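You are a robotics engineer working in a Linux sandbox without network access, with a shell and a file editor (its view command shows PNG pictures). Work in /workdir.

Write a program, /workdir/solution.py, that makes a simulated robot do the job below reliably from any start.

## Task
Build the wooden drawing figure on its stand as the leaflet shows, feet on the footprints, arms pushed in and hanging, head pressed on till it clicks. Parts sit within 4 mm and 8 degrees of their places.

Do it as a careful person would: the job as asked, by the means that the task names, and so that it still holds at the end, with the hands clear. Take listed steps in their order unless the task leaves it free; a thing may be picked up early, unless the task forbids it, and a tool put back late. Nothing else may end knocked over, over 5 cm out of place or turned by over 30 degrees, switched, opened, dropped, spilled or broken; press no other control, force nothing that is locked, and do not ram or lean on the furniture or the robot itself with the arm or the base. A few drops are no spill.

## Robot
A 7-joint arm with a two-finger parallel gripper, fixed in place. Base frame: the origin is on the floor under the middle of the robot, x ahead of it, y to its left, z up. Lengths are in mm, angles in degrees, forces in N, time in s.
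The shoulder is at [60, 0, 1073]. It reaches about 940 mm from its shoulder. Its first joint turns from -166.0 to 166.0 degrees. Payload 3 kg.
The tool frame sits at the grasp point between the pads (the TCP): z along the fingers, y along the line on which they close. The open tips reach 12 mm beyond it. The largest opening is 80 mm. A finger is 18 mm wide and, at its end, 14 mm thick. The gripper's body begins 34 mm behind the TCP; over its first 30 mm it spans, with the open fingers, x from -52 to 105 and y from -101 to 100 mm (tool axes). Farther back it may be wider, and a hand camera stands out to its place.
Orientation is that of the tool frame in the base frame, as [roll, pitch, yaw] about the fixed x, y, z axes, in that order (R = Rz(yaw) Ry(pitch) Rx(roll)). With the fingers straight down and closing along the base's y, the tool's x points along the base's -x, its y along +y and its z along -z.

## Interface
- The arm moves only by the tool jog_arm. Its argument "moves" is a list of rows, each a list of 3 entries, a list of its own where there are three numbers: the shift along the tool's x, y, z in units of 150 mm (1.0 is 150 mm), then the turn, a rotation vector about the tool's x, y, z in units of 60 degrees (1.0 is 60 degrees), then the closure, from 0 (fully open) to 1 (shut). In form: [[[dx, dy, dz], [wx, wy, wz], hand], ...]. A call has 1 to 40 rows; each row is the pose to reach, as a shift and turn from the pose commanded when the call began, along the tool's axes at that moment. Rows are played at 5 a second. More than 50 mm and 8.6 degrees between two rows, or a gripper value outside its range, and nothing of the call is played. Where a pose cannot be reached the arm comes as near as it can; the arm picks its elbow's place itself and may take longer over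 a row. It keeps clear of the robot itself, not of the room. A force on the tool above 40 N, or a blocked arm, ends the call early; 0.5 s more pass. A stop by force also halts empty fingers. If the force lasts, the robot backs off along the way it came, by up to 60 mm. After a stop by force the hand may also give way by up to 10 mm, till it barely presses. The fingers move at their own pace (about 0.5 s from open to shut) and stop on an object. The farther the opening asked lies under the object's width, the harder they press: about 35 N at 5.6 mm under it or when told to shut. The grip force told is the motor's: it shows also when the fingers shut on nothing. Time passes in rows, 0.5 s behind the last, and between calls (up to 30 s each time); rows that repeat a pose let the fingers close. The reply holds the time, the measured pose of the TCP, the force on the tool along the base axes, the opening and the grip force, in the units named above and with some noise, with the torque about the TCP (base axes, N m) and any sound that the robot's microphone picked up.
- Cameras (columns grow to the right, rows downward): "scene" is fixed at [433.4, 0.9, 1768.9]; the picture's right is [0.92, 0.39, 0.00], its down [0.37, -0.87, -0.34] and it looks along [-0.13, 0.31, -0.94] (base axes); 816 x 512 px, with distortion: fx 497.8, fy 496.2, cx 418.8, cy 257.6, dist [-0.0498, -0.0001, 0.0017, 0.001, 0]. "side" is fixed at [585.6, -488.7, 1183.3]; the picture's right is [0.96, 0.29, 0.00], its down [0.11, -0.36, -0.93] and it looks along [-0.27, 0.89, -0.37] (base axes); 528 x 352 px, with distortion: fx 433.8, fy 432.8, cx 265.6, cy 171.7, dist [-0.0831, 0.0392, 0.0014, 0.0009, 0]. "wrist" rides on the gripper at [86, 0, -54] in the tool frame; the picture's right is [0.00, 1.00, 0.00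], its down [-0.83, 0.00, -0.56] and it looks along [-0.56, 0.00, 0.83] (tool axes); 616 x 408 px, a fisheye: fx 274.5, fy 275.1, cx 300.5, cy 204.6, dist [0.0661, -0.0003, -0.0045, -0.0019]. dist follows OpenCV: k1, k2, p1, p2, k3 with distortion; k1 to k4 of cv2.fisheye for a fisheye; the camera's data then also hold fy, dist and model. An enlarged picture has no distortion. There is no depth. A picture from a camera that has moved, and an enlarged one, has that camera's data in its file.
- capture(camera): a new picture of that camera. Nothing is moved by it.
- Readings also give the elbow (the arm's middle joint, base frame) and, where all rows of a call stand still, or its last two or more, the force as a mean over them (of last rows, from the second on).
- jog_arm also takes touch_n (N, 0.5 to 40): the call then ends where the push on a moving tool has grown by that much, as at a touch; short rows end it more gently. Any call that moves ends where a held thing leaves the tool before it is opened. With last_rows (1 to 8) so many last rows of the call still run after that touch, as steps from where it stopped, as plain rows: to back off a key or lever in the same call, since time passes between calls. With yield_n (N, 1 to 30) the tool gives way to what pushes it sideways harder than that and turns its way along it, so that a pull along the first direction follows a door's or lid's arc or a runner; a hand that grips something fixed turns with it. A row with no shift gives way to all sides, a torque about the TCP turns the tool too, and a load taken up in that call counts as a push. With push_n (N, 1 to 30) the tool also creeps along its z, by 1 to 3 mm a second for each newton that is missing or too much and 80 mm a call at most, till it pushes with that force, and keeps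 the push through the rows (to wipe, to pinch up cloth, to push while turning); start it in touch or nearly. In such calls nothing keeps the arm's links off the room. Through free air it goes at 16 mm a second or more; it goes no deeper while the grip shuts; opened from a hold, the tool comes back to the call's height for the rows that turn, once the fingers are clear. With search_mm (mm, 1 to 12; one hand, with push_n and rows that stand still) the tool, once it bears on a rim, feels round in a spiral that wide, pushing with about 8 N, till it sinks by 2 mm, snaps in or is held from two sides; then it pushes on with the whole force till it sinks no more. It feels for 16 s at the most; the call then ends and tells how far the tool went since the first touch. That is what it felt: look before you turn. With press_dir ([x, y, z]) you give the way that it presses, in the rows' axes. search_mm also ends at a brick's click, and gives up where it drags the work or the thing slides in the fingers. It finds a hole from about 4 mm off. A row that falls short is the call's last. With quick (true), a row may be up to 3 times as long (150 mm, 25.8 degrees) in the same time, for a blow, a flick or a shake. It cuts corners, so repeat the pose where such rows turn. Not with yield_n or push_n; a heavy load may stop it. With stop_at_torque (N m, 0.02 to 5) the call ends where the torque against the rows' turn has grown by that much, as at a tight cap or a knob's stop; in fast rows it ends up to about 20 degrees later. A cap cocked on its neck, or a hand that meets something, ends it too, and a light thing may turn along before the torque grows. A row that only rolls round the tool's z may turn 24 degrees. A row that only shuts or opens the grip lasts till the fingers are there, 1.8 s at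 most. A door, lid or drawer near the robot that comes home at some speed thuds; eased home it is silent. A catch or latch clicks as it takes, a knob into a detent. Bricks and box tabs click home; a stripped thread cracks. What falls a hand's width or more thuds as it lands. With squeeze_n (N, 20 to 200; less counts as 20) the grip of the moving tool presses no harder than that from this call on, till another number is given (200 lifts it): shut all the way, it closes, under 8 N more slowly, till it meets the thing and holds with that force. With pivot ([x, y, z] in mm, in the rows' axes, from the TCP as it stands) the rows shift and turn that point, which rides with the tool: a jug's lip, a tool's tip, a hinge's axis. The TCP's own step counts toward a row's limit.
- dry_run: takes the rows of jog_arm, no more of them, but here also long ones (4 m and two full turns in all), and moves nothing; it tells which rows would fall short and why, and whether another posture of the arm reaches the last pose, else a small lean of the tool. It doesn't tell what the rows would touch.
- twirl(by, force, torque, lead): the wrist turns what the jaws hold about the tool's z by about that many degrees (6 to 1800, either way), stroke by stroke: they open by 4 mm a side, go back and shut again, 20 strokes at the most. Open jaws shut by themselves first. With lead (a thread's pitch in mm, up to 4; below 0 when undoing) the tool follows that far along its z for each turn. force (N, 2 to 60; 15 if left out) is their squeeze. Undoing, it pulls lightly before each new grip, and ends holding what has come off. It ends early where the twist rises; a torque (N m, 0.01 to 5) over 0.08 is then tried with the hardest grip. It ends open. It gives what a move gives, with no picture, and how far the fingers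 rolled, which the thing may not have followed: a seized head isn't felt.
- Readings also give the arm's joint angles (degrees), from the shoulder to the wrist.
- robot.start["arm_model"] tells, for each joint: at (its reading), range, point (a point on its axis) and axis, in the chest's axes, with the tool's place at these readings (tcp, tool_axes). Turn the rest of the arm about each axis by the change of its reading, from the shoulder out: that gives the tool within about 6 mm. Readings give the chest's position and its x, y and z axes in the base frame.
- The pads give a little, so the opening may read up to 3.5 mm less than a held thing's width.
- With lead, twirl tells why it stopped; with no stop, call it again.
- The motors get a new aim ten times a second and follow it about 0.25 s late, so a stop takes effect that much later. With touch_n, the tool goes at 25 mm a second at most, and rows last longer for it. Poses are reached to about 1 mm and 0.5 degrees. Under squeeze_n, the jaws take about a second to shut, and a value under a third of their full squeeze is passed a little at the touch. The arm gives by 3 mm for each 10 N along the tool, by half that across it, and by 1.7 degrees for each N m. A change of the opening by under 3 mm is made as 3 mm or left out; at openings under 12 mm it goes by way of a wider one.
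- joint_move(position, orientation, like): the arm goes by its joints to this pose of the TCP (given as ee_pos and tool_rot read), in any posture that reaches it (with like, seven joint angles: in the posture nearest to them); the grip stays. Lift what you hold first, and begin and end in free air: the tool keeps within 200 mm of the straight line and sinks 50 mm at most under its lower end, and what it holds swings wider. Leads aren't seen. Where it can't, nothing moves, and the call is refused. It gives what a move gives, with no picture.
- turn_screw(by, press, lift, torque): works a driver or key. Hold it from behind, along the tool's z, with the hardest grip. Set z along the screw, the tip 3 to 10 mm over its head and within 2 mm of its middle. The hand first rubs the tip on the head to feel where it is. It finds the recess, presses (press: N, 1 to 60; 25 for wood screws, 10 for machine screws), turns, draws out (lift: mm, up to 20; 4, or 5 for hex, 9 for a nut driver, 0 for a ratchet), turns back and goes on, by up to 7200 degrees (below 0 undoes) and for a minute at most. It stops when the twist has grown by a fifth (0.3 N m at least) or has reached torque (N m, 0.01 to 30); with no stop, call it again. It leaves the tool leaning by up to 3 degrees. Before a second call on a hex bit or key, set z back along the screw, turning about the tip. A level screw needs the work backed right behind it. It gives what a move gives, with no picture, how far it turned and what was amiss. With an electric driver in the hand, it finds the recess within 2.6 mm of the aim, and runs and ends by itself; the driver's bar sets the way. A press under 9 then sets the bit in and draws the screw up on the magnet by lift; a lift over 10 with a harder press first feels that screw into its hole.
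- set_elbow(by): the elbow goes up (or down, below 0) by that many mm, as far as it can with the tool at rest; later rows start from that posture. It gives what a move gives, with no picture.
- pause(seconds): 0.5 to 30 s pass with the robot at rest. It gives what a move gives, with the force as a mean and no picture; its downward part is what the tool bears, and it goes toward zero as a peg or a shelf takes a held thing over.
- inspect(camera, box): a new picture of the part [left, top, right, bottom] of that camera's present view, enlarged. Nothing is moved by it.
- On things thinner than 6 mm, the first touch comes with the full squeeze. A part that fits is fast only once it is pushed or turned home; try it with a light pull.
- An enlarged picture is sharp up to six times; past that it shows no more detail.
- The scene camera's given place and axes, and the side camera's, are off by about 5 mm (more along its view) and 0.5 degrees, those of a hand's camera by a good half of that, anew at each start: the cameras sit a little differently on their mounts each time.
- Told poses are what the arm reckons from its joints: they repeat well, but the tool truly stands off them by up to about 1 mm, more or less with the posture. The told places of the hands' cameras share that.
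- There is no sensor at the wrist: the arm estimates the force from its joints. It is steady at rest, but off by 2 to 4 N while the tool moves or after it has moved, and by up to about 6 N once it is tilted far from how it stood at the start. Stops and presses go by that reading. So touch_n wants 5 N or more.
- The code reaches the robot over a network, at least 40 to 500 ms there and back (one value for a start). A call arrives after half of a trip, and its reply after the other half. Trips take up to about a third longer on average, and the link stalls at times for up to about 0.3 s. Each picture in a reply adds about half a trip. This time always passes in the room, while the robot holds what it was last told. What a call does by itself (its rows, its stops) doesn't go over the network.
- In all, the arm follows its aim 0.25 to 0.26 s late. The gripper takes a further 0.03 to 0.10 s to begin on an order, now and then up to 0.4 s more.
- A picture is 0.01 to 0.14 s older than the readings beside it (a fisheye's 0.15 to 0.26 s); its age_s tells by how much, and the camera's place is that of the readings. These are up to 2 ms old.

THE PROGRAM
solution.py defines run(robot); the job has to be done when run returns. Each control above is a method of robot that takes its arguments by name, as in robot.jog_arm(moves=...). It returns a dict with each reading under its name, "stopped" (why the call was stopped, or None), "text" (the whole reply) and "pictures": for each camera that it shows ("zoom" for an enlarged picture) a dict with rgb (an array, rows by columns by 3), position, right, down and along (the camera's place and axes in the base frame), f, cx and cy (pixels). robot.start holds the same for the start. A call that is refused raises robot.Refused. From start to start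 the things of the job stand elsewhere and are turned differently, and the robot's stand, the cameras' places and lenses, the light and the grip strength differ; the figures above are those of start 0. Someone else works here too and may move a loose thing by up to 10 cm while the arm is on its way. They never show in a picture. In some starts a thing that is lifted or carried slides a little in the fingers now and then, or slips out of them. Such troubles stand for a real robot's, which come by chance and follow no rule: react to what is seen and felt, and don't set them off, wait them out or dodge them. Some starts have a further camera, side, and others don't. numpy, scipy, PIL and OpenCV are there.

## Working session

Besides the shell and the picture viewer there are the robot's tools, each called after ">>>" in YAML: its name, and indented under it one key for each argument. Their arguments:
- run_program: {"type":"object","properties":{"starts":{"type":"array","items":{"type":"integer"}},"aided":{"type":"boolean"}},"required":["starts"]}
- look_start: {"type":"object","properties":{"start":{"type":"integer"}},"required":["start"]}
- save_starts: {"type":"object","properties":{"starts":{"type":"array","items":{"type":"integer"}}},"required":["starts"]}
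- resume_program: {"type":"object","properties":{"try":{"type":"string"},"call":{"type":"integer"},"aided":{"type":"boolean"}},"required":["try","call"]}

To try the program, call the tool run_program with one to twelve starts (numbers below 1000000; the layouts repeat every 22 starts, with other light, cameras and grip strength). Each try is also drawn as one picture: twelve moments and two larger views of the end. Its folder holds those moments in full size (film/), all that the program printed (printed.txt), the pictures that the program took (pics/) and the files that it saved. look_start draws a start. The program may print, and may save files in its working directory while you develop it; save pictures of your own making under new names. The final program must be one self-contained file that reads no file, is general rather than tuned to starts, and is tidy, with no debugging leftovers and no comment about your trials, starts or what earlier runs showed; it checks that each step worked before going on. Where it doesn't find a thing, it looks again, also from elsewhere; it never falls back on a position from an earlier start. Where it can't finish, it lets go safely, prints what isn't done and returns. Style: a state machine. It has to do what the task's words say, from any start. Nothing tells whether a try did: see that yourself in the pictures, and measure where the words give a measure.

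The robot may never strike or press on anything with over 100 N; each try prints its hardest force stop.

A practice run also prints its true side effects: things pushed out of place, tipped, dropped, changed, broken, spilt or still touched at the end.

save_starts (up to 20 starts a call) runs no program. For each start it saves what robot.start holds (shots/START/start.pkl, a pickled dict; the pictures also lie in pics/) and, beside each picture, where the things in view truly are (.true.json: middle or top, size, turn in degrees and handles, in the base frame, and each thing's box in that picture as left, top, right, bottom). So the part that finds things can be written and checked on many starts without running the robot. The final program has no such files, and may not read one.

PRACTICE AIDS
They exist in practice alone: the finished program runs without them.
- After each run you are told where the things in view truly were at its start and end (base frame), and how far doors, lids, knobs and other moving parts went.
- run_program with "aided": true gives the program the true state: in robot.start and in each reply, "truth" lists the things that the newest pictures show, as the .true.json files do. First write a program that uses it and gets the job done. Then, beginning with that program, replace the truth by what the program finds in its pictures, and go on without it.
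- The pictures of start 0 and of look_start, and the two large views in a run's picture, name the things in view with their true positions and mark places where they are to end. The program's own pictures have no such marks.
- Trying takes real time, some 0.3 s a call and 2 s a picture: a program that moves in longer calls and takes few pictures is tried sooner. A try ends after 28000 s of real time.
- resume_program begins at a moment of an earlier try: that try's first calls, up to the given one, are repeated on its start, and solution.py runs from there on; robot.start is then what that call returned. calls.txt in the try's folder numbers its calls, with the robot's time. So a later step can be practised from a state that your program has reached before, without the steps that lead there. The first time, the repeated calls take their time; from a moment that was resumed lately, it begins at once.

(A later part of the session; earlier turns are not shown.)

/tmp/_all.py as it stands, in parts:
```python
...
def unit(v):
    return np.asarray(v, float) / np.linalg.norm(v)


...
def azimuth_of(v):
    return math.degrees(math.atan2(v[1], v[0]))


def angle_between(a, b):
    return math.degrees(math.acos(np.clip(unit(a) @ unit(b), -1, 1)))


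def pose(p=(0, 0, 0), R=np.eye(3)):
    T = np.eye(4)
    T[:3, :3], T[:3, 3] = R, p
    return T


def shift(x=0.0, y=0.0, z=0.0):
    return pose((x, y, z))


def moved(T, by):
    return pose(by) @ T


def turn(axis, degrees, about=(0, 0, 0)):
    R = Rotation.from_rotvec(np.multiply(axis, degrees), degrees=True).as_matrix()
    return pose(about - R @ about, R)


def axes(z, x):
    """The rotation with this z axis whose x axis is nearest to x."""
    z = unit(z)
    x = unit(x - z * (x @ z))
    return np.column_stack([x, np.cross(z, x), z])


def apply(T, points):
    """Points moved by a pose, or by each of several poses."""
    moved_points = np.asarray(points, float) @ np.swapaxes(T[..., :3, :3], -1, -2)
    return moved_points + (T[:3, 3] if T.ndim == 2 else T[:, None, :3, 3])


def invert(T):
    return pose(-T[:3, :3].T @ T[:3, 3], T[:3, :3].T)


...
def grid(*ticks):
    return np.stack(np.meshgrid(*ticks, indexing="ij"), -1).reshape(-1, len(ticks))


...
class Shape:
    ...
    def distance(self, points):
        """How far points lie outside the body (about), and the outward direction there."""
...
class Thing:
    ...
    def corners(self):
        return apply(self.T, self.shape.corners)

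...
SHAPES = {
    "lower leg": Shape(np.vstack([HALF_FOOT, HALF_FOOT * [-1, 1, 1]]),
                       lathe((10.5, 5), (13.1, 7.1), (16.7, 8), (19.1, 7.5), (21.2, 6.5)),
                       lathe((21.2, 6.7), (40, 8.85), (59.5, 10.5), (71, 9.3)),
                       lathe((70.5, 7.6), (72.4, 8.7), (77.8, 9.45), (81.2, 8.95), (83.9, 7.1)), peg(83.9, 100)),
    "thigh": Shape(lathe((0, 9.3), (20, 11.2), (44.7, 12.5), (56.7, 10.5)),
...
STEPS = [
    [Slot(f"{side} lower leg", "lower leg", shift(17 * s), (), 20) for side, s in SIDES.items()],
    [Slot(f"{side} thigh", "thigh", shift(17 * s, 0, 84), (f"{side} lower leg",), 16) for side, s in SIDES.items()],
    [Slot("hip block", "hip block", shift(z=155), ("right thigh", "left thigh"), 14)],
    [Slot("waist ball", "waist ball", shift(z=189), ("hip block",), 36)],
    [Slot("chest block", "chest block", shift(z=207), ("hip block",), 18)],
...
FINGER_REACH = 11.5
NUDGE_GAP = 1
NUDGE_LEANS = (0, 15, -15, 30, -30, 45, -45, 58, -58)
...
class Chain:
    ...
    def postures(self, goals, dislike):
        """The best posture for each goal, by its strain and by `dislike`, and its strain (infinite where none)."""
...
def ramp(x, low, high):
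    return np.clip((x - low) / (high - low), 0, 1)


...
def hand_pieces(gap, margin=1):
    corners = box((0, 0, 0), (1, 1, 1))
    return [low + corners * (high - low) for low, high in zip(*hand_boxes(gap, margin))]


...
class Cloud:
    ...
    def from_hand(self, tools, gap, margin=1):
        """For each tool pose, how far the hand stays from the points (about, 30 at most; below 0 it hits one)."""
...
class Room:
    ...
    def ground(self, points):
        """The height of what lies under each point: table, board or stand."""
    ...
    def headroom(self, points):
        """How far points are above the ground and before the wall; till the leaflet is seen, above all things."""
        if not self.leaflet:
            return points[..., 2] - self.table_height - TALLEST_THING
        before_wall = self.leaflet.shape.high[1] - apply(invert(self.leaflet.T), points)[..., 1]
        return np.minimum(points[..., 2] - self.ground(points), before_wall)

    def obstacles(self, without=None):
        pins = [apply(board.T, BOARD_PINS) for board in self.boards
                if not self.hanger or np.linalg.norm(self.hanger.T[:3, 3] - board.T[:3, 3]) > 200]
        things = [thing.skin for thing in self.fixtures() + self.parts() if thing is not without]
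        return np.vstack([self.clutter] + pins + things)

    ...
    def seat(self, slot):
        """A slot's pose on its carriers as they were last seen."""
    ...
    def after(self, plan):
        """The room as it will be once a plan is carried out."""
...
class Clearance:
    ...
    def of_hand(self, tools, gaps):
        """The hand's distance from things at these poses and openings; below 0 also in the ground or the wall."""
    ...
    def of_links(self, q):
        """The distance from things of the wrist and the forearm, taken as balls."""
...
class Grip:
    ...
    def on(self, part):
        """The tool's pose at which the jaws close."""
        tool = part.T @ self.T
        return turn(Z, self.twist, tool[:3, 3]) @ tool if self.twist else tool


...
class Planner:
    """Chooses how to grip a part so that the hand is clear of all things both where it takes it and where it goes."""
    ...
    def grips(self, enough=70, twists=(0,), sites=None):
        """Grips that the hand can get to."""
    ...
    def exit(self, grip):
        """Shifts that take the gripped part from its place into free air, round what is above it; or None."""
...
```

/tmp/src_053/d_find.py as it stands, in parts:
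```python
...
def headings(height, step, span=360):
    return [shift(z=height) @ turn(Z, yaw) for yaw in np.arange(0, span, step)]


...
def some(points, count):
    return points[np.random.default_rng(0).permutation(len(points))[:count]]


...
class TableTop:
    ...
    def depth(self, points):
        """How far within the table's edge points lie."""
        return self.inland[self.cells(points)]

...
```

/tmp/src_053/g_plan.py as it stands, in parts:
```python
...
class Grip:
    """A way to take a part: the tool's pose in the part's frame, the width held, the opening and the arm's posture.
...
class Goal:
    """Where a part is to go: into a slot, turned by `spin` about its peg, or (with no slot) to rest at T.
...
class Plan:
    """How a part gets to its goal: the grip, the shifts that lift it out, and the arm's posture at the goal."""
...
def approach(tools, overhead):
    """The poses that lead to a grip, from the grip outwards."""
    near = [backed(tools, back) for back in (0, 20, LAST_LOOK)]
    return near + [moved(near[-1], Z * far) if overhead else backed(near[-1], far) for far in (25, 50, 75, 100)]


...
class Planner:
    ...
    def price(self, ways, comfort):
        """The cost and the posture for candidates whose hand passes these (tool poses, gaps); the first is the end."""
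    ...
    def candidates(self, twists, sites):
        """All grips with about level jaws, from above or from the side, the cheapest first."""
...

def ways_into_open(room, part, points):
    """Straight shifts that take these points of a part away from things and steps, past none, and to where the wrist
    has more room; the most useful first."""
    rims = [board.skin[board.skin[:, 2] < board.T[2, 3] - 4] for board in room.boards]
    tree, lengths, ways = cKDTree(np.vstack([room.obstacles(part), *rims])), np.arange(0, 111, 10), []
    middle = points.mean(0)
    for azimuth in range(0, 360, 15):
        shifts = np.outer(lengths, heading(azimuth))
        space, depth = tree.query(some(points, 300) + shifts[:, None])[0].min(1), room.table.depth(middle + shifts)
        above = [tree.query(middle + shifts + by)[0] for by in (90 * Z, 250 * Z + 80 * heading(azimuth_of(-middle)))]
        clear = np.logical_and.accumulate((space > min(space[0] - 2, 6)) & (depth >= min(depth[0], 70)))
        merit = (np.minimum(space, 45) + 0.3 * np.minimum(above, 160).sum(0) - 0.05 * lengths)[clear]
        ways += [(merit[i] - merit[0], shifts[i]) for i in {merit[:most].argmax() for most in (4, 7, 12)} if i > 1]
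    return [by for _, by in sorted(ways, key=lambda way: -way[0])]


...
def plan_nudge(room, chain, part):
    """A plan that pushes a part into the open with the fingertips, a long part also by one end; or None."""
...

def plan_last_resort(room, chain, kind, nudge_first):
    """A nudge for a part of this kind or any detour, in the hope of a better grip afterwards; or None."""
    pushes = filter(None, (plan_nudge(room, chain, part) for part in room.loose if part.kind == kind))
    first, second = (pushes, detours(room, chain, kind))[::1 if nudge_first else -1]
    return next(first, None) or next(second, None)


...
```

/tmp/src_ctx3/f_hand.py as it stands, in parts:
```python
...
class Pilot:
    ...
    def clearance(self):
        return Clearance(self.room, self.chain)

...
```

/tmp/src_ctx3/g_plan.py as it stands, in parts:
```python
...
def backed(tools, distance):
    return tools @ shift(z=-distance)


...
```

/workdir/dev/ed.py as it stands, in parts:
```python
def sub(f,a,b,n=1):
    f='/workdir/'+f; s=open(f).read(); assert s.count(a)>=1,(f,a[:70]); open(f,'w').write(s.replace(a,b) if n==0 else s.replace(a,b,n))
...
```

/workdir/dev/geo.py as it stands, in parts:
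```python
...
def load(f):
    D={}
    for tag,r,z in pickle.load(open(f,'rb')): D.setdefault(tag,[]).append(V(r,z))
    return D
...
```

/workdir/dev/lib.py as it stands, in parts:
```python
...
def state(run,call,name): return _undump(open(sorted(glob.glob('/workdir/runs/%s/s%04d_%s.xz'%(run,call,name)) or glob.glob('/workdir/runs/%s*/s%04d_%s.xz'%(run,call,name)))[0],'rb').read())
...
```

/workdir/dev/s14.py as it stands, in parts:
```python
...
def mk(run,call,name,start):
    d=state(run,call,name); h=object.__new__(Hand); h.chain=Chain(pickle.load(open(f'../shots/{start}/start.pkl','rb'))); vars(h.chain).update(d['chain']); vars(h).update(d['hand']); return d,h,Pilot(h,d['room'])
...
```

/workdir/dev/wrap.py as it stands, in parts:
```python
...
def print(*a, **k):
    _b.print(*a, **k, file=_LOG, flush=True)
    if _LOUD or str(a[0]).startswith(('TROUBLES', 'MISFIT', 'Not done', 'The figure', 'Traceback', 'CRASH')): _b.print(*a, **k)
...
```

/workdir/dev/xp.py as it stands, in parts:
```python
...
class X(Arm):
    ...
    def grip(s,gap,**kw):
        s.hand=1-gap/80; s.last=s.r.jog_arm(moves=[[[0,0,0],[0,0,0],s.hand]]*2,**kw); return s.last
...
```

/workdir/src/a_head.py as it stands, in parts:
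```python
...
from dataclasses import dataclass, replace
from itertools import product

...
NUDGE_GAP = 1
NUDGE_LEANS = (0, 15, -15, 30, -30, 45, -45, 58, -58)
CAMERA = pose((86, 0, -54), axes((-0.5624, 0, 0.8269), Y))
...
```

```bash
cd /workdir; sed -n '878,886p;950,958p' runs/055_start16/calls.txt; cd dev; cat > s52.py <<'E'
from s14 import *
run='055_start16'
for f in sorted(glob.glob('/workdir/runs/055_start16/s*_approach.xz')):
    call=int(f.split('/')[-1][1:5])
    if call<860: continue
    d,h,P=mk(run,call,'approach',0); room=d['room']; plan=d['plan']; p=plan.part
    B=[b for b in room.boards if np.linalg.norm(b.T[:3,3]-room.hanger.T[:3,3])<200][0]; Bi=invert(B.T)
    t=Bi@plan.grip.on(p)
    print(call,'gap',plan.grip.opening,'tip',apply(t,[0,0,11.5]),'z',t[:3,2],'y',t[:3,1],'push',Bi[:3,:3]@plan.exit[0],'| hand',apply(Bi@p.T,[0,0,-132]),'sh',apply(Bi@p.T,[0,0,0]))
E
python s52.py
```

```text
878 1190.3 s inspect
879 1191.4 s jog_arm
880 1193.4 s jog_arm
881 1195.1 s jog_arm
882 1197.4 s jog_arm
883 1198.7 s jog_arm
884 1200.1 s jog_arm
885 1202.2 s jog_arm
886 1203.9 s joint_move
950 1308.1 s inspect
951 1309.1 s jog_arm
952 1311.2 s jog_arm
953 1312.8 s jog_arm
954 1315.2 s jog_arm
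955 1316.4 s jog_arm
956 1317.7 s jog_arm
957 1319.7 s jog_arm
958 1320.7 s joint_move
871 gap 1 tip [32.09 53.24  9.71] z [-0.47  0.18 -0.87] y [-0.35 -0.94 -0.  ] push [-7.07 42.41  0.01] | hand [ 9.16 49.22  8.53] sh [  6.33 181.19   8.31]
943 gap 1 tip [32.08 55.45  9.85] z [-0.47  0.18 -0.87] y [-0.35 -0.94 -0.  ] push [-7.02 42.42  0.01] | hand [ 9.33 49.13  8.51] sh [  6.87 181.11   8.63]
1015 gap 80 tip [30.08 74.1  31.27] z [-0.51  0.42 -0.75] y [-0.11 -0.9  -0.43] push [-11.8   72.04   0.  ] | hand [ 9.49 49.95  8.53] sh [  6.81 181.92   8.06]
1084 gap 1 tip [25.87 35.8   9.42] z [-0.49 -0.08 -0.87] y [ 0.16 -0.99 -0.  ] push [-6.94 42.44  0.  ] | hand [ 3.28 52.76  7.75] sh [  2.15 184.75   7.56]
1157 gap 80 tip [ 26.16 102.51  31.28] z [-0.51  0.42 -0.75] y [-0.11 -0.89 -0.43] push [-11.79  72.04   0.01] | hand [ 3.65 52.07  7.8 ] sh [  2.4  184.06   7.97]
1226 gap 80 tip [ 23.88 107.86  31.29] z [-0.51  0.42 -0.75] y [-0.11 -0.89 -0.43] push [-11.72  72.05   0.  ] | hand [ 1.09 54.5   7.77] sh [  0.67 186.5    7.61]
1296 gap 80 tip [36.61 82.05 17.3 ] z [-0.38  0.37 -0.85] y [-0.44 -0.88 -0.18] push [-6.88 42.45 -0.  ] | hand [-0.68 58.79  8.05] sh [ -1.98 190.77   6.68]
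1365 gap 80 tip [35.15 96.52 17.31] z [-0.38  0.37 -0.85] y [-0.44 -0.88 -0.18] push [-5.29 32.57  0.  ] | hand [-1.23 58.14  7.84] sh [ -6.14 190.05   7.21]
```

```bash
cd /workdir/dev; cat > s53.py <<'E'
from s14 import *
run='055_start16'
d,h,P=mk(run,871,'choose',0); room=d['room']; p=room.loose[0]; chain=h.chain
B=[b for b in room.boards if np.linalg.norm(b.T[:3,3]-room.hanger.T[:3,3])<200][0]; Bi=invert(B.T)
pl=Planner(room,chain,p)
ax=unit(p.T[:3,2]*[1,1,0]); out=[]
for hgt in list(range(-64,6,6))+[-112,-118,-124,-128,-132]:
    c=apply(p.T,[0,0,hgt]); T=[];M=[]
    for flip in (0,180):
      for tw in range(-60,61,15):
        for lean in range(-70,71,5):
          for roll in (-15,0,15):
            t=pose(c,axes(-Z,ax))@turn(Z,flip+tw)@turn(Y,lean)@turn(X,roll)@shift(z=-5.5)
            T.append(t);M.append((flip,tw,lean,roll))
    T=np.array(T);M=np.array(M); gaps=np.round((17+22*np.abs(np.sin(np.radians(M[:,1]))))/np.cos(np.radians(M[:,1])))+9
    sp=pl.clearance.of_hand(T,gaps); rows=np.flatnonzero(sp>-5)
    if not len(rows): print(hgt,'none'); continue
    q,strain=chain.postures(T[rows],lambda q:9*ramp(pl.clearance.of_links(q),25,0)); ok=np.flatnonzero(np.isfinite(strain))
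    print(hgt,len(rows),len(ok))
    for i in sorted(ok,key=lambda i:-sp[rows[i]])[:3]:
        print('      sp %.1f'%sp[rows[i]],M[rows[i]],(Bi@T[rows[i]])[:3,2],'links %.0f'%pl.clearance.of_links(q[i:i+1])[0],q[i].round())
E
time python s53.py
```

```text
-64 21 0
-58 29 1
      sp -5.0 [  0 -60  45   0] [-0.62  0.34 -0.71] links 24 [10. 71.  9. 57. 45. 56. 68.]
-52 45 0
-46 67 0
-40 99 0
-34 154 0
-28 196 1
      sp -4.5 [ 0 30  5  0] [ 0.04  0.08 -1.  ] links -5 [  24.   82.   -1.   30.   -1.   62. -162.]
-22 240 0
-16 293 8
      sp -2.7 [  0  15  10 -15] [ 0.29  0.1  -0.95] links -17 [  29.   85.   -6.   27.  -12.   60. -167.]
      sp -2.9 [ 0 30 10  0] [ 0.08  0.15 -0.98] links -13 [  25.   79.   -1.   38.   -3.   53. -161.]
      sp -3.9 [ 0 60 15  0] [ 0.22  0.13 -0.97] links -16 [  27.   79.   -3.   39.  -10.   53. -124.]
-10 327 2
      sp -2.9 [  0  15  15 -15] [ 0.31  0.18 -0.93] links -23 [  29.   77.   -5.   43.  -16.   48. -162.]
      sp -3.4 [180 -30 -15   0] [-0.13  0.22 -0.97] links -15 [ 21.  82.   3.  33.   9.  55. -50.]
-4 362 10
      sp -1.3 [  0  15  15 -15] [ 0.31  0.18 -0.93] links -26 [  29.   82.   -5.   35.  -15.   51. -163.]
      sp -2.6 [180   0 -20 -15] [-0.27  0.32 -0.91] links -20 [ 19.  80.   6.  40.  20.  48. -32.]
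      sp -2.9 [  0  30  20 -15] [ 0.39  0.17 -0.91] links -25 [  30.   86.   -8.   28.  -17.   55. -145.]
2 410 4
      sp -1.5 [ 0 30 15  0] [ 0.12  0.23 -0.97] links -24 [  26.   86.   -2.   28.   -4.   53. -159.]
      sp -4.2 [180 -15 -10  15] [ 0.2   0.23 -0.95] links -27 [ 27.  81.  -3.  37.  -9.  47. -19.]
      sp -4.3 [  0  15  20 -15] [ 0.33  0.26 -0.91] links -31 [  29.   78.   -5.   44.  -18.   42. -159.]
-112 none
-118 none
-124 none
-128 none
-132 1 1
      sp -4.2 [180  15 -25   0] [ 0.1   0.41 -0.91] links 95 [ 24.  50.  -1. 103.   8.   3.  -6.]
real	0m8.894s
user	0m9.115s
sys	0m0.291s
```

```bash
cd /workdir; ls shots; ls shots/0 shots/0/pics; python - <<'E'
import json,glob
j=json.load(open(glob.glob('/workdir/shots/0/pics/*scene.true.json')[0])); print(json.dumps(j)[:900])
E
ls runs | tail -40 | tr '\n' ' '; nproc; cat src/d_find.py | sed -n 1,60p
```

```text
0
1
10
11
12
13
14
15
2
3
4
5
6
7
8
9
shots/0:
pics
start.pkl

shots/0/pics:
000_scene.json
000_scene.png
000_scene.true.json
000_side.json
000_side.png
000_side.true.json
000_wrist.json
000_wrist.png
000_wrist.true.json
{"time_s": 0.0, "things": [{"name": "figure stand", "centre": [384.0, 360.0, 761.0], "size": [144.0, 144.0, 42.0], "yaw": -32.0, "tilt": 0, "foot_top_z": [740.0, 782.0], "box": [426, 232, 493, 297]}, {"name": "wooden lower leg", "centre": [187.0, 592.0, 799.0], "size": [21.0, 46.0, 100.0], "yaw": 89.0, "tilt": 0, "foot_top_z": [749.0, 849.0], "box": [407, 122, 427, 154]}, {"name": "wooden thigh", "centre": [117.0, 540.0, 791.0], "size": [25.0, 25.0, 85.0], "yaw": -82.0, "tilt": 0, "foot_top_z": [749.0, 834.0], "box": [374, 135, 385, 160]}, {"name": "wooden arm", "centre": [524.0, 243.0, 756.0], "size": [38.0, 22.0, 143.0], "yaw": -102.0, "tilt": 89, "foot_top_z": [739.0, 773.0],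 "box": [471, 313, 534, 356]}, {"name": "wooden lower leg", "centre": [174.0, 711.0, 799.0], "size": [21.0, 46.0, 100.0], "yaw": -113.0, "tilt": 0, "foot_top_z": [749.0, 849.0], "box": [423, 84, 440, 116]}, {"name
047_start34 047_start35 047_start37 047_start44 047_start45 047_start46 047_start47 048_start34 049_start34 050_start48 050_start49 050_start50 050_start51 050_start52 050_start53 050_start54 050_start55 050_start56 050_start57 051_start49 052_start49 053_start58 053_start59 053_start66 053_start67 053_start68 053_start69 053_start71 053_start73 053_start75 053_start76 053_start78 053_start79 054_start16 054_start17 054_start18 054_start19 054_start20 054_start21 055_start16 2


# ---------------------------------------------------------------------------------------------------- finding things

class Field:
    """How much the cells of a block of the room show a colour in the views: 1 fully, -1 not at all, 0 unseen.

    In a strict field a cell must show the colour in all views that tell, and two must tell.
    """

    def __init__(self, views, centre, radius, reach, cell, strict=False):
        self.views, self.cell, self.strict = views, cell, strict
        count = math.ceil((radius + reach) / cell) + 1
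        self.side = 2 * count + 1
        self.cells = grid(*[np.arange(-count, count + 1) * cell] * 2) + centre[:2]
        self.inner = np.linalg.norm(self.cells - centre[:2], axis=1) <= radius
        self.layers = {}

    def layer(self, colour, height):
        level = round(height / self.cell * 2) if not self.strict else 2 * round(height / self.cell)
        if (colour, level) not in self.layers:
            points = np.column_stack([self.cells, np.full(len(self.cells), level * self.cell / 2)])
            values = np.array([v.sample(v.colour_map(colour), v.project(points), np.nan) for v in self.views])
            telling = np.sum(~np.isnan(values), 0)
            value = np.fmin.reduce(values, 0) if self.strict else np.nansum(values, 0) / np.maximum(telling, 1)
            self.layers[colour, level] = np.where(telling > self.strict, 2 * value - 1, 0).astype(np.float32)
        return self.layers[colour, level]

    def score(self, probes, T, places):
        """The weighted agreement with probes (points, colour, weight) of a body at T, shifted onto each place."""
        total = np.zeros(len(places), np.float32)
        for points, colour, weight in probes:
            for x, y, z in apply(T, points):
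                offset = round(x / self.cell) * self.side + round(y / self.cell)
                total += self.layer(colour, z)[places + offset] * (weight / len(points))
        return total

    def search(self, probes, attitudes, where, least, count=1, apart=20):
        """The best poses with a score of `least` or more, from the attitudes shifted onto the cells `where`."""
        places = np.flatnonzero(where & self.inner)
        scores = np.array([self.score(probes, T, places) for T in attitudes])
        found = []
        while len(found) < count and scores.size and scores.max() >= least:
            which, place = np.unravel_index(scores.argmax(), scores.shape)
            found.append(moved(attitudes[which], np.r_[self.cells[places[place]], 0]))
            alike = [np.trace(T[:3, :3].T @ attitudes[which][:3, :3]) > 1.5 or apart > 100 for T in attitudes]
            near = np.linalg.norm(self.cells[places] - self.cells[places[place]], axis=1) < apart
            scores[np.ix_(alike, near)] = -np.inf
        return found


def headings(height, step, span=360):
    return [shift(z=height) @ turn(Z, yaw) for yaw in np.arange(0, span, step)]


def standing_doubt(along, about):
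    return doubt((along, along, 0.5), (0.05, 0.05, about))


def some(points, count):
```

>>> save_starts:
  starts: [16,17,18,19,20,21]

```text
shots/16: start.pkl, pics/000_scene.true.json, pics/000_wrist.true.json, pics/000_side.true.json
shots/17: start.pkl, pics/000_scene.true.json, pics/000_wrist.true.json, pics/000_side.true.json
shots/18: start.pkl, pics/000_scene.true.json, pics/000_wrist.true.json, pics/000_side.true.json
shots/19: start.pkl, pics/000_scene.true.json, pics/000_wrist.true.json, pics/000_side.true.json
shots/20: start.pkl, pics/000_scene.true.json, pics/000_wrist.true.json, pics/000_side.true.json
shots/21: start.pkl, pics/000_scene.true.json, pics/000_wrist.true.json, pics/000_side.true.json
```

```bash
cd /workdir/dev; cat > s54.py <<'E'
from s14 import *
import os
def bench_rooms():
    if os.path.exists('/tmp/rooms3.pkl'): return pickle.load(open('/tmp/rooms3.pkl','rb'))
    out={}
    for r in sorted(glob.glob('/workdir/runs/04[7]_*')+glob.glob('/workdir/runs/05[035]_*'),reverse=True):
        n=int(r.split('start')[1])%22
        if n in out: continue
        for f in sorted(glob.glob(r+'/s*_choose.xz')):
            call=int(f.split('/')[-1][1:5]); d=state(r.split('/')[-1],call,'choose'); room=d['room']
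            if 'head' in room.built and len(room.built)==8 and len(room.loose)==2:
                d,h,P=mk(r.split('/')[-1],call,'choose',n); room=d['room']; room.shunned=[]; out[n]=(room,h.chain); break
    pickle.dump(out,open('/tmp/rooms3.pkl','wb')); return out
def board_of(room): return min(room.boards,key=lambda b:np.linalg.norm(b.T[:3,3]-room.hanger.T[:3,3]))
if __name__=='__main__':
  for n,(room,chain) in sorted(bench_rooms().items()):
    B=board_of(room); Bi=invert(B.T)
    print(n,'robot',apply(Bi,[60,0,0])[:2].round(),'stand',apply(Bi,room.stand.T[:3,3])[:2].round(),[(apply(Bi,p.middle)[:2].round().tolist(),round(azimuth_of((Bi@p.T)[:3,2])),p.T[2,:3].round(2).tolist()) for p in room.loose])
E
time python s54.py
```

```text
0 robot [-245. -480.] stand [-253.    4.] [([-70.0, 13.0], -149, [-0.21, 0.98, -0.01]), ([-23.0, -83.0], 92, [-0.33, 0.94, 0.01])]
1 robot [-207. -611.] stand [-314.  -28.] [([-33.0, 138.0], -12, [-0.19, 0.98, -0.0]), ([33.0, 38.0], -122, [-0.34, 0.94, 0.03])]
2 robot [-153. -426.] stand [-267.    5.] [([110.0, -52.0], -42, [-0.59, 0.81, 0.03]), ([3.0, 43.0], 27, [-0.26, 0.97, 0.01])]
3 robot [-112. -539.] stand [-235.   46.] [([103.0, -97.0], -160, [-0.19, 0.98, 0.03]), ([55.0, 45.0], 148, [-0.35, 0.94, 0.01])]
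4 robot [-338. -560.] stand [-286.   26.] [([64.0, 8.0], 36, [-0.32, 0.95, -0.01]), ([-35.0, -82.0], -49, [-0.36, 0.93, 0.04])]
5 robot [-253. -453.] stand [-266.   -7.] [([56.0, -21.0], 6, [-0.31, 0.95, 0.01]), ([0.0, 114.0], 173, [-0.36, 0.93, 0.03])]
6 robot [-203. -513.] stand [-251.    0.] [([18.0, 98.0], 88, [-0.59, 0.8, 0.01]), ([138.0, 40.0], -72, [-0.29, 0.95, -0.09])]
7 robot [-171. -470.] stand [-288.  -37.] [([133.0, 29.0], 140, [0.29, 0.95, 0.07]), ([50.0, 29.0], 94, [-0.33, 0.94, 0.05])]
8 robot [ -98. -658.] stand [-264.  -28.] [([112.0, -61.0], -99, [-0.25, 0.97, 0.01]), ([-83.0, -30.0], 74, [-0.3, 0.95, 0.02])]
9 robot [-249. -537.] stand [-283.   44.] [([14.0, 15.0], -24, [-0.27, 0.96, 0.02]), ([17.0, 98.0], 84, [-0.25, 0.97, 0.05])]
10 robot [ -94. -482.] stand [-242.   -3.] [([-16.0, -54.0], 145, [-0.29, 0.96, 0.03]), ([-56.0, -130.0], 111, [-0.21, 0.98, 0.03])]
11 robot [-266. -545.] stand [-291.    8.] [([-85.0, 8.0], 175, [0.29, 0.96, 0.02]), ([2.0, -74.0], -133, [-0.29, 0.96, 0.03])]
12 robot [-283. -569.] stand [-283.  -11.] [([-83.0, 0.0], 113, [-0.31, 0.95, 0.02]), ([64.0, 137.0], 120, [-0.54, -0.84, 0.01])]
13 robot [-186. -574.] stand [-265.  -26.] [([96.0, 12.0], -38, [-0.62, 0.78, 0.02]), ([-19.0, -21.0], 108, [-0.29, 0.96, 0.01])]
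14 robot [-190. -481.] stand [-303.  -21.] [([128.0, -72.0], 25, [-0.22, 0.97, -0.12]), ([104.0, 80.0], 167, [-0.34, 0.94, 0.05])]
15 robot [-122. -571.] stand [-291.  -54.] [([-39.0, -18.0], 132, [-0.29, 0.96, -0.0]), ([121.0, -18.0], -3, [-0.33, 0.94, -0.06])]
16 robot [-161. -645.] stand [-244.  -42.] [([127.0, 3.0], -113, [-0.31, 0.95, 0.06]), ([0.0, 120.0], 91, [-0.18, 0.98, 0.0])]
real	0m1.287s
user	0m1.478s
sys	0m0.293s
```

```bash
cd /workdir/dev; cat > s55.py <<'E'
from s54 import *
def sample(room,rng):
    B=board_of(room)
    while True:
        c=np.array([rng.uniform(-110,140),rng.uniform(-130,145),0]); side=rng.choice([1,-1],p=[.85,.15]); a=rng.uniform(0,360)
        R=axes((-0.29,0.96*side,0.02),X).T
        T=turn(Z,a)@pose(R=R); T=moved(T,c-apply(T,SHAPES['arm'].middle)); T=B.T@T
        p=Thing('arm',T); p.T=moved(p.T,-Z*np.min(p.corners[:,2]-room.ground(p.corners)))
        if cKDTree(room.obstacles()).query(p.skin)[0].min()>3: return p
def case(n,k):
    room,chain=bench_rooms()[n]; rng=np.random.default_rng(1000*n+k); room=copy.copy(room); room.loose=[]
    p=sample(room,rng); slot=STEPS[-1][k%2]; room.built={**room.built,slot.name:Thing('arm',room.seat(slot))}; room.loose=[p]; room.clutter=np.zeros((0,3)); room.shunned=[]; room.slack=0
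    return room,chain,p
def where(room,p):
    Bi=invert(board_of(room).T); return 'sh %s hand %s'%(apply(Bi@p.T,[0,0,0])[:2].round(),apply(Bi@p.T,[0,0,-132])[:2].round())
if __name__=='__main__':
  part=int(sys.argv[1])
  for k in range(40):
    for n in range(part,17,2):
        room,chain,p=case(n,k); t=time.time(); res='STUCK'
        for room.slack in (0,2):
            pl=Planner(room,chain,p); g=pl.grips(10)
            if any(pl.exit(x) for x in g[:6]): res='ok%d'%room.slack; break
            g=pl.grips(10,range(-45,46,15))
            if any(pl.exit(x) for x in g[:6]): res='twist%d'%room.slack; break
        print(n,k,res,where(room,p),'%.0fs'%(time.time()-t),flush=True)
E
export OMP_NUM_THREADS=1 OPENBLAS_NUM_THREADS=1; (timeout 550 python s55.py 0 > /tmp/b0.txt 2>&1 &) ; timeout 550 python s55.py 1 > /tmp/b1.txt 2>&1; cat /tmp/b0.txt /tmp/b1.txt | awk '{print $3}' | sort | uniq -c; grep -h STUCK /tmp/b0.txt /tmp/b1.txt
```

```text
     15 STUCK
    550 ok0
      6 ok2
     18 twist0
      9 twist2
4 0 STUCK sh [-57. 126.] hand [ 75. 129.] 6s
6 3 STUCK sh [-122.   30.] hand [ 8. 51.] 2s
16 4 STUCK sh [-66. 130.] hand [53. 74.] 1s
16 6 STUCK sh [-133.   86.] hand [-98. 213.] 12s
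16 9 STUCK sh [ 42. 132.] hand [-11.  11.] 2s
16 19 STUCK sh [-76. 126.] hand [52. 97.] 1s
16 20 STUCK sh [-30. 174.] hand [-53.  44.] 3s
16 28 STUCK sh [-71. 173.] hand [19. 77.] 4s
15 2 STUCK sh [-83.  81.] hand [ 41. 126.] 1s
3 3 STUCK sh [-148.  143.] hand [-25.  95.] 5s
15 3 STUCK sh [ 17. 132.] hand [-102.   76.] 1s
7 5 STUCK sh [-88.  72.] hand [ 30. 131.] 1s
3 19 STUCK sh [-18. 145.] hand [42. 28.] 1s
11 21 STUCK sh [27. 22.] hand [-90.  83.] 1s
3 34 STUCK sh [-139.  101.] hand [-23.  36.] 3s
```

```bash
cd /workdir; cp -r src /tmp/src_054; cat dev/ed.py; python - <<'E'
exec(open('/workdir/dev/ed.py').read())
s=open('/workdir/src/g_plan.py').read()
a=s.index('def ways_into_open'); b=s.index('def plan_last_resort')
new='''def sliding(part, contact, direction):
    """The poses that a part takes, every 5 mm, as a fingertip pushes this point of it on; till it would slip off."""
    body, T = apply(part.T, part.shape.inside)[:, :2], np.eye(4)
    normal = part.T[:3, :3] @ part.shape.distance(apply(invert(part.T), contact[None]))[1][0] * [1, 1, 0]
    while np.linalg.norm(normal) > 0.5 and angle_between(T[:3, :3] @ normal, -direction) < 40:
        lever = T[:3, :3] @ np.r_[contact[:2] - body.mean(0), 0]
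        spin = np.cross(lever, 5 * direction)[2] / (body.var(0).sum() + lever @ lever)
        T = moved(turn(Z, math.degrees(spin), apply(T, contact)) @ T, 5 * direction)
        yield T @ part.T


def pushes(room, part):
    """Straight pushes, low down, that take a part into nothing and not near the table's edge. Each is a frame at
    the first touch, with x ahead, and the part's pose for some lengths pushed."""
    shape, skin = part.shape, part.skin[part.skin[:, 2] < part.skin[:, 2].min() + 25]
    rims = [board.skin[board.skin[:, 2] < board.T[2, 3] - 4] for board in room.boards]
    things = np.vstack([room.obstacles(part), *rims])
    things = things[np.linalg.norm(things - part.middle, axis=1) < shape.radius + max(NUDGE_LENGTHS)]

    def safety(T):
        near = apply(invert(T), things)
        near = near[np.all((near > shape.low - 2) & (near < shape.high + 2), 1)]
        return np.array([shape.distance(near)[0].min(initial=2), min(room.table.depth(apply(T, [shape.middle]))[0], 70)])

    least = safety(part.T) - 2
    for frame in headings(0, 15):
        ahead, across, _ = (skin @ frame[:3, :3]).T
        for lane in np.linspace(across.min(), across.max(), int(np.ptp(across) / 14) + 2):
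            first = np.argmin(ahead + 1e3 * (np.abs(across - lane) > 7))
            poses = takewhile(lambda T: np.all(safety(T) >= least), sliding(part, skin[first], frame[:3, 0]))
            ends = {n: T for n, T in zip(range(5, max(NUDGE_LENGTHS) + 1, 5), poses) if n in NUDGE_LENGTHS}
            if ends:
                yield frame @ shift(ahead[first], lane, skin[first, 2]), ends


def fingertip_poses(gap):
    """Tool poses for pushing along x at the origin, with both fingers shut or with one finger of the open hand;
    and how awkward each is."""
    options = grid((0,) if gap == NUDGE_GAP else (12, -12, 30, -30), range(0, 360, 30), NUDGE_LEANS)
    poses = [turn(Z, yaw) @ turn(Y, 180 + lean) @ turn(X, roll) @ shift(0, -np.sign(roll) * (gap / 2 + 7), -FINGER_REACH)
             for roll, yaw, lean in options]
    return np.array(poses), np.abs(options) @ [0.01, 0, 0.01] + np.abs(np.sin(np.radians(2 * options[:, 1])))


class Nudger(Planner):
    """Chooses how to push a part with the fingertips to where it can be gripped."""

    def __init__(self, room, chain, part):
        super().__init__(room, chain, part)
        self.samples = some(np.array(self.candidates((0,), None)), 80)
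        self.tips = {gap: fingertip_poses(gap) for gap in (NUDGE_GAP, 80)}

    def ease(self, T):
        """About how much room and reach the best grips would have, with the part at this pose."""
        if not len(self.samples):
            return 0
        tools = T @ np.array([grip.T for grip in self.samples])
        wrists = backed(tools, 210)[:, :3, 3]
        inward = self.chain.point[1] - wrists
        space = [self.clearance.of_hand(tools, self.samples[0].opening), (790 - np.linalg.norm(inward, axis=1)) / 3,
                 *[(self.clearance.tree.query(wrists + share * inward)[0] - 80) / 2 for share in (0, 0.25)]]
        return np.sort(np.min(space, 0).clip(max=20))[-8:].mean()

    def starts(self, touch, gap, run_up, lift):
        """Clear tool poses, `run_up` short of the touch and `lift` above the ground, whose fingertip will meet the
        part well; and how awkward each is."""
        (tips, awkward), ahead, hand = self.tips[gap], touch[:3, 0], np.vstack(hand_pieces(gap))
        tools = touch @ shift(-run_up) @ tips
        above = np.min([self.room.headroom(apply(tools, hand) + ahead * by) for by in (0, run_up + 10)], (0, 2))
        tools[:, 2, 3] -= above - lift
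        rows, to_part = np.flatnonzero(np.abs(above - 10) < 20), invert(self.part.T)
        rows = rows[self.clearance.of_hand(tools[rows], gap) >= 0]
        rows = rows[self.skin.from_hand(to_part @ tools[rows], gap, 0.4) >= 0]
        rows = rows[self.skin.from_hand(to_part @ moved(tools[rows], ahead * run_up), gap, 0) < -3]
        return tools[rows], awkward[rows]

    def push(self, touch, goals):
        """A plan that pushes the part from this touch on, to the first of these (length, goal) it can; or None."""
        for (run_up, lift), gap in product(((20, 0.1), (12, 0.1), (12, 5)), self.tips):
            starts, awkward = self.starts(touch, gap, run_up, lift)
            for length, goal in goals if len(starts) else ():
                by = touch[:3, 0] * (run_up - 8 + length)
                passed = approach(starts, False) + [moved(starts, by * share) for share in (0.25, 0.5, 0.75, 1)]
                costs, postures = self.price([(tools, np.full(len(starts), gap)) for tools in passed], 10)
                if np.any(costs < 2.5):
                    best = np.argmin(costs + awkward)
                    grip = Grip(invert(self.part.T) @ starts[best], 0, gap, q=postures[best])
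                    return Plan(self.part, grip, goal, grip.q, goal.cost, [by])
        return None

    def frees(self, plan):
        """Whether the part can be lifted from where a plan leaves it."""
        room = self.room.after(plan)
        planner = Planner(room, self.chain, room.loose[-1])
        return any(planner.exit(grip) for grip in planner.grips(10)[:6])

    def plan(self):
        """The best push that frees the part, else the one that brings it nearest to that; or None."""
        options, plans, now = [], [], self.ease(self.part.T)
        for touch, ends in pushes(self.room, self.part):
            goals = [(length, Goal(T, length / 30 - self.ease(T))) for length, T in ends.items()]
            goals = sorted((pair for pair in goals if pair[1].cost < 5 - now), key=lambda pair: pair[1].cost)
            options += [(touch, goals)] * bool(goals)
        for touch, goals in sorted(options, key=lambda option: option[1][0][1].cost):
            if plan := self.push(touch, goals):
                if self.frees(plan):
                    return plan
                plans.append(plan)
        return min(plans, key=lambda plan: plan.cost, default=None)


'''
s=s[:a]+new+s[b:]
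s=s.replace('''    pushes = filter(None, (plan_nudge(room, chain, part) for part in room.loose if part.kind == kind))
    first, second = (pushes, detours''','''    nudges = filter(None, (Nudger(room, chain, part).plan() for part in room.loose if part.kind == kind))
    first, second = (nudges, detours''')
open('/workdir/src/g_plan.py','w').write(s)
sub(A,'from itertools import product','from itertools import product, takewhile')
sub(A,'NUDGE_LEANS = (0, 15, -15, 30, -30, 45, -45, 58, -58)','NUDGE_LEANS = (0, 10, -10, 20, -20, 30, -30, 45, -45, 58, -58)\nNUDGE_LENGTHS = (15, 30, 50, 80)')
E
grep -n -A3 'def some' src/d_find.py
cd dev; cat > s56.py <<'E'
from s55 import *
def show(room,plan):
    Bi=invert(board_of(room).T); t=Bi@plan.grip.on(plan.part)
    return 'gap %d tcp %s z %s y %s by %s -> %s ease %.1f'%(plan.grip.opening,t[:3,3].round(),t[:3,2],t[:3,1],(Bi[:3,:3]@plan.exit[0]).round(),where(room,Thing('arm',plan.goal.T)),-plan.cost)
def solve(room,chain,steps=3):
    room.slack=2
    for i in range(steps):
        t=time.time(); N=Nudger(room,chain,room.loose[0]); plan=N.plan()
        if not plan: print('   none  now %.1f %.0fs'%(N.ease(N.part.T),time.time()-t),flush=True); return False
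        free=N.frees(plan); print('   now %.1f'%N.ease(N.part.T),show(room,plan),free,'%.0fs'%(time.time()-t),flush=True)
        if free: return True
        room=room.after(plan)
    return False
if __name__=='__main__':
    d,h,P=mk('055_start16',871,'choose',0); room=d['room']; print(where(room,room.loose[0])); solve(room,h.chain)
E
time python s56.py
```

```text
def sub(f,a,b,n=1):
    f='/workdir/'+f; s=open(f).read(); assert s.count(a)>=1,(f,a[:70]); open(f,'w').write(s.replace(a,b) if n==0 else s.replace(a,b,n))
def between(f,a,b,new):
    f='/workdir/'+f; s=open(f).read(); i=s.index(a); j=s.index(b,i); open(f,'w').write(s[:i]+new+s[j:])
A,B,C,D,E,T,H,G,J,W='src/a_head.py src/b_chain.py src/c_vision.py src/d_find.py src/e_room.py src/e_tell.py src/f_hand.py src/g_plan.py src/h_job.py dev/wrap.py'.split()
60:def some(points, count):
61-    return points[np.random.default_rng(0).permutation(len(points))[:count]]
62-
63-
sh [  6. 181.] hand [ 9. 49.]
   none  now -7.1 152s
real	2m32.493s
user	2m32.141s
sys	0m0.283s
```

```bash
cd /workdir/dev; cat > s57.py <<'E'
from s56 import *
d,h,P=mk('055_start16',871,'choose',0); room=d['room']; room.slack=2; p=room.loose[0]; chain=h.chain
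Bi=invert(board_of(room).T)
t=time.time(); N=Nudger(room,chain,p); L=list(pushes(room,p)); print(len(L),time.time()-t, len(N.samples))
now=N.ease(p.T); rows=[]
for touch,ends in L:
    e={n:round(float(N.ease(T)),1) for n,T in ends.items()}
    rows.append((max(e.values()),(Bi@touch)[:3,3].round(),round(azimuth_of((Bi@touch)[:3,0])),e,touch))
print(time.time()-t,now)
for r in sorted(rows,key=lambda r:-r[0]):
    if r[0]>now+3:
        t=time.time(); c=[len(N.starts(r[4],gap,ru,lift)[0]) for ru,lift in ((20,.1),(12,.1),(12,5)) for gap in (1,80)]
        print(r[1],r[2],r[3],c,'%.1f'%(time.time()-t))
E
time python s57.py
```

```text
106 0.5614528656005859 80
3.4520397186279297 -7.1386862002175775
[-24. 181.   2.] -66 {15: -8.3, 30: -8.0, 50: -8.0, 80: 9.3} [26, 74, 12, 58, 3, 2] 0.3
[-12. 186.   3.] -66 {15: -8.2, 30: -7.8, 50: -7.9, 80: 7.9} [37, 65, 9, 25, 5, 39] 0.3
[-20. 183.   3.] -81 {15: -8.4, 30: -7.6, 50: -7.5, 80: 6.3} [23, 76, 0, 53, 0, 13] 0.3
[  0. 128.   9.] -6 {15: -6.8, 30: -5.8, 50: -7.2, 80: 4.5} [6, 25, 0, 10, 0, 1] 0.2
[ -1. 139.   9.] 9 {15: -7.0, 30: -5.9, 50: -6.8, 80: 0.9} [14, 29, 0, 14, 5, 2] 0.2
[  1. 115.   7.] -6 {15: -7.5, 30: -6.4, 50: -1.2} [1, 9, 0, 4, 0, 3] 0.2
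[ -1. 141.   9.] -6 {15: -7.1, 30: -6.0, 50: -5.2, 80: -1.2} [14, 29, 0, 15, 1, 8] 0.3
[ -4. 154.   9.] -21 {15: -4.6, 30: -4.0, 50: -4.0, 80: -1.3} [20, 31, 4, 26, 6, 25] 0.3
[ -1. 152.   9.] 9 {15: -6.4, 30: -5.0, 50: -4.4, 80: -2.2} [16, 37, 0, 26, 3, 11] 0.3
[ 3. 75. 11.] 24 {15: -7.2, 30: -9.0, 50: -9.2, 80: -2.2} [0, 0, 0, 0, 0, 0] 0.2
[  3. 192.   8.] -81 {15: -8.0, 30: -6.6, 50: -7.7, 80: -2.4} [9, 146, 2, 110, 1, 108] 0.3
[ -2. 139.   9.] -21 {15: -5.5, 30: -7.1, 50: -4.2, 80: -2.5} [18, 18, 1, 12, 5, 1] 0.3
[-17. 185.   2.] -51 {15: -7.6, 30: -8.1, 50: -7.1, 80: -3.4} [35, 72, 15, 58, 8, 5] 0.3
[ -5. 155.   9.] -36 {15: -5.5, 30: -7.9, 50: -6.6, 80: -3.5} [9, 11, 0, 18, 1, 22] 0.3
[  3. 192.   9.] -96 {15: -8.0, 30: -6.8, 50: -6.5, 80: -3.8} [10, 152, 3, 108, 1, 104] 0.3
[ 7. 49. 11.] 9 {15: -7.1, 30: -8.5, 50: -7.5, 80: -3.8} [0, 0, 0, 0, 0, 0] 0.2
[ 5. 61. 11.] 9 {15: -7.1, 30: -8.5, 50: -7.5, 80: -3.8} [0, 0, 0, 0, 0, 0] 0.2
real	0m8.606s
user	0m9.048s
sys	0m0.240s
```

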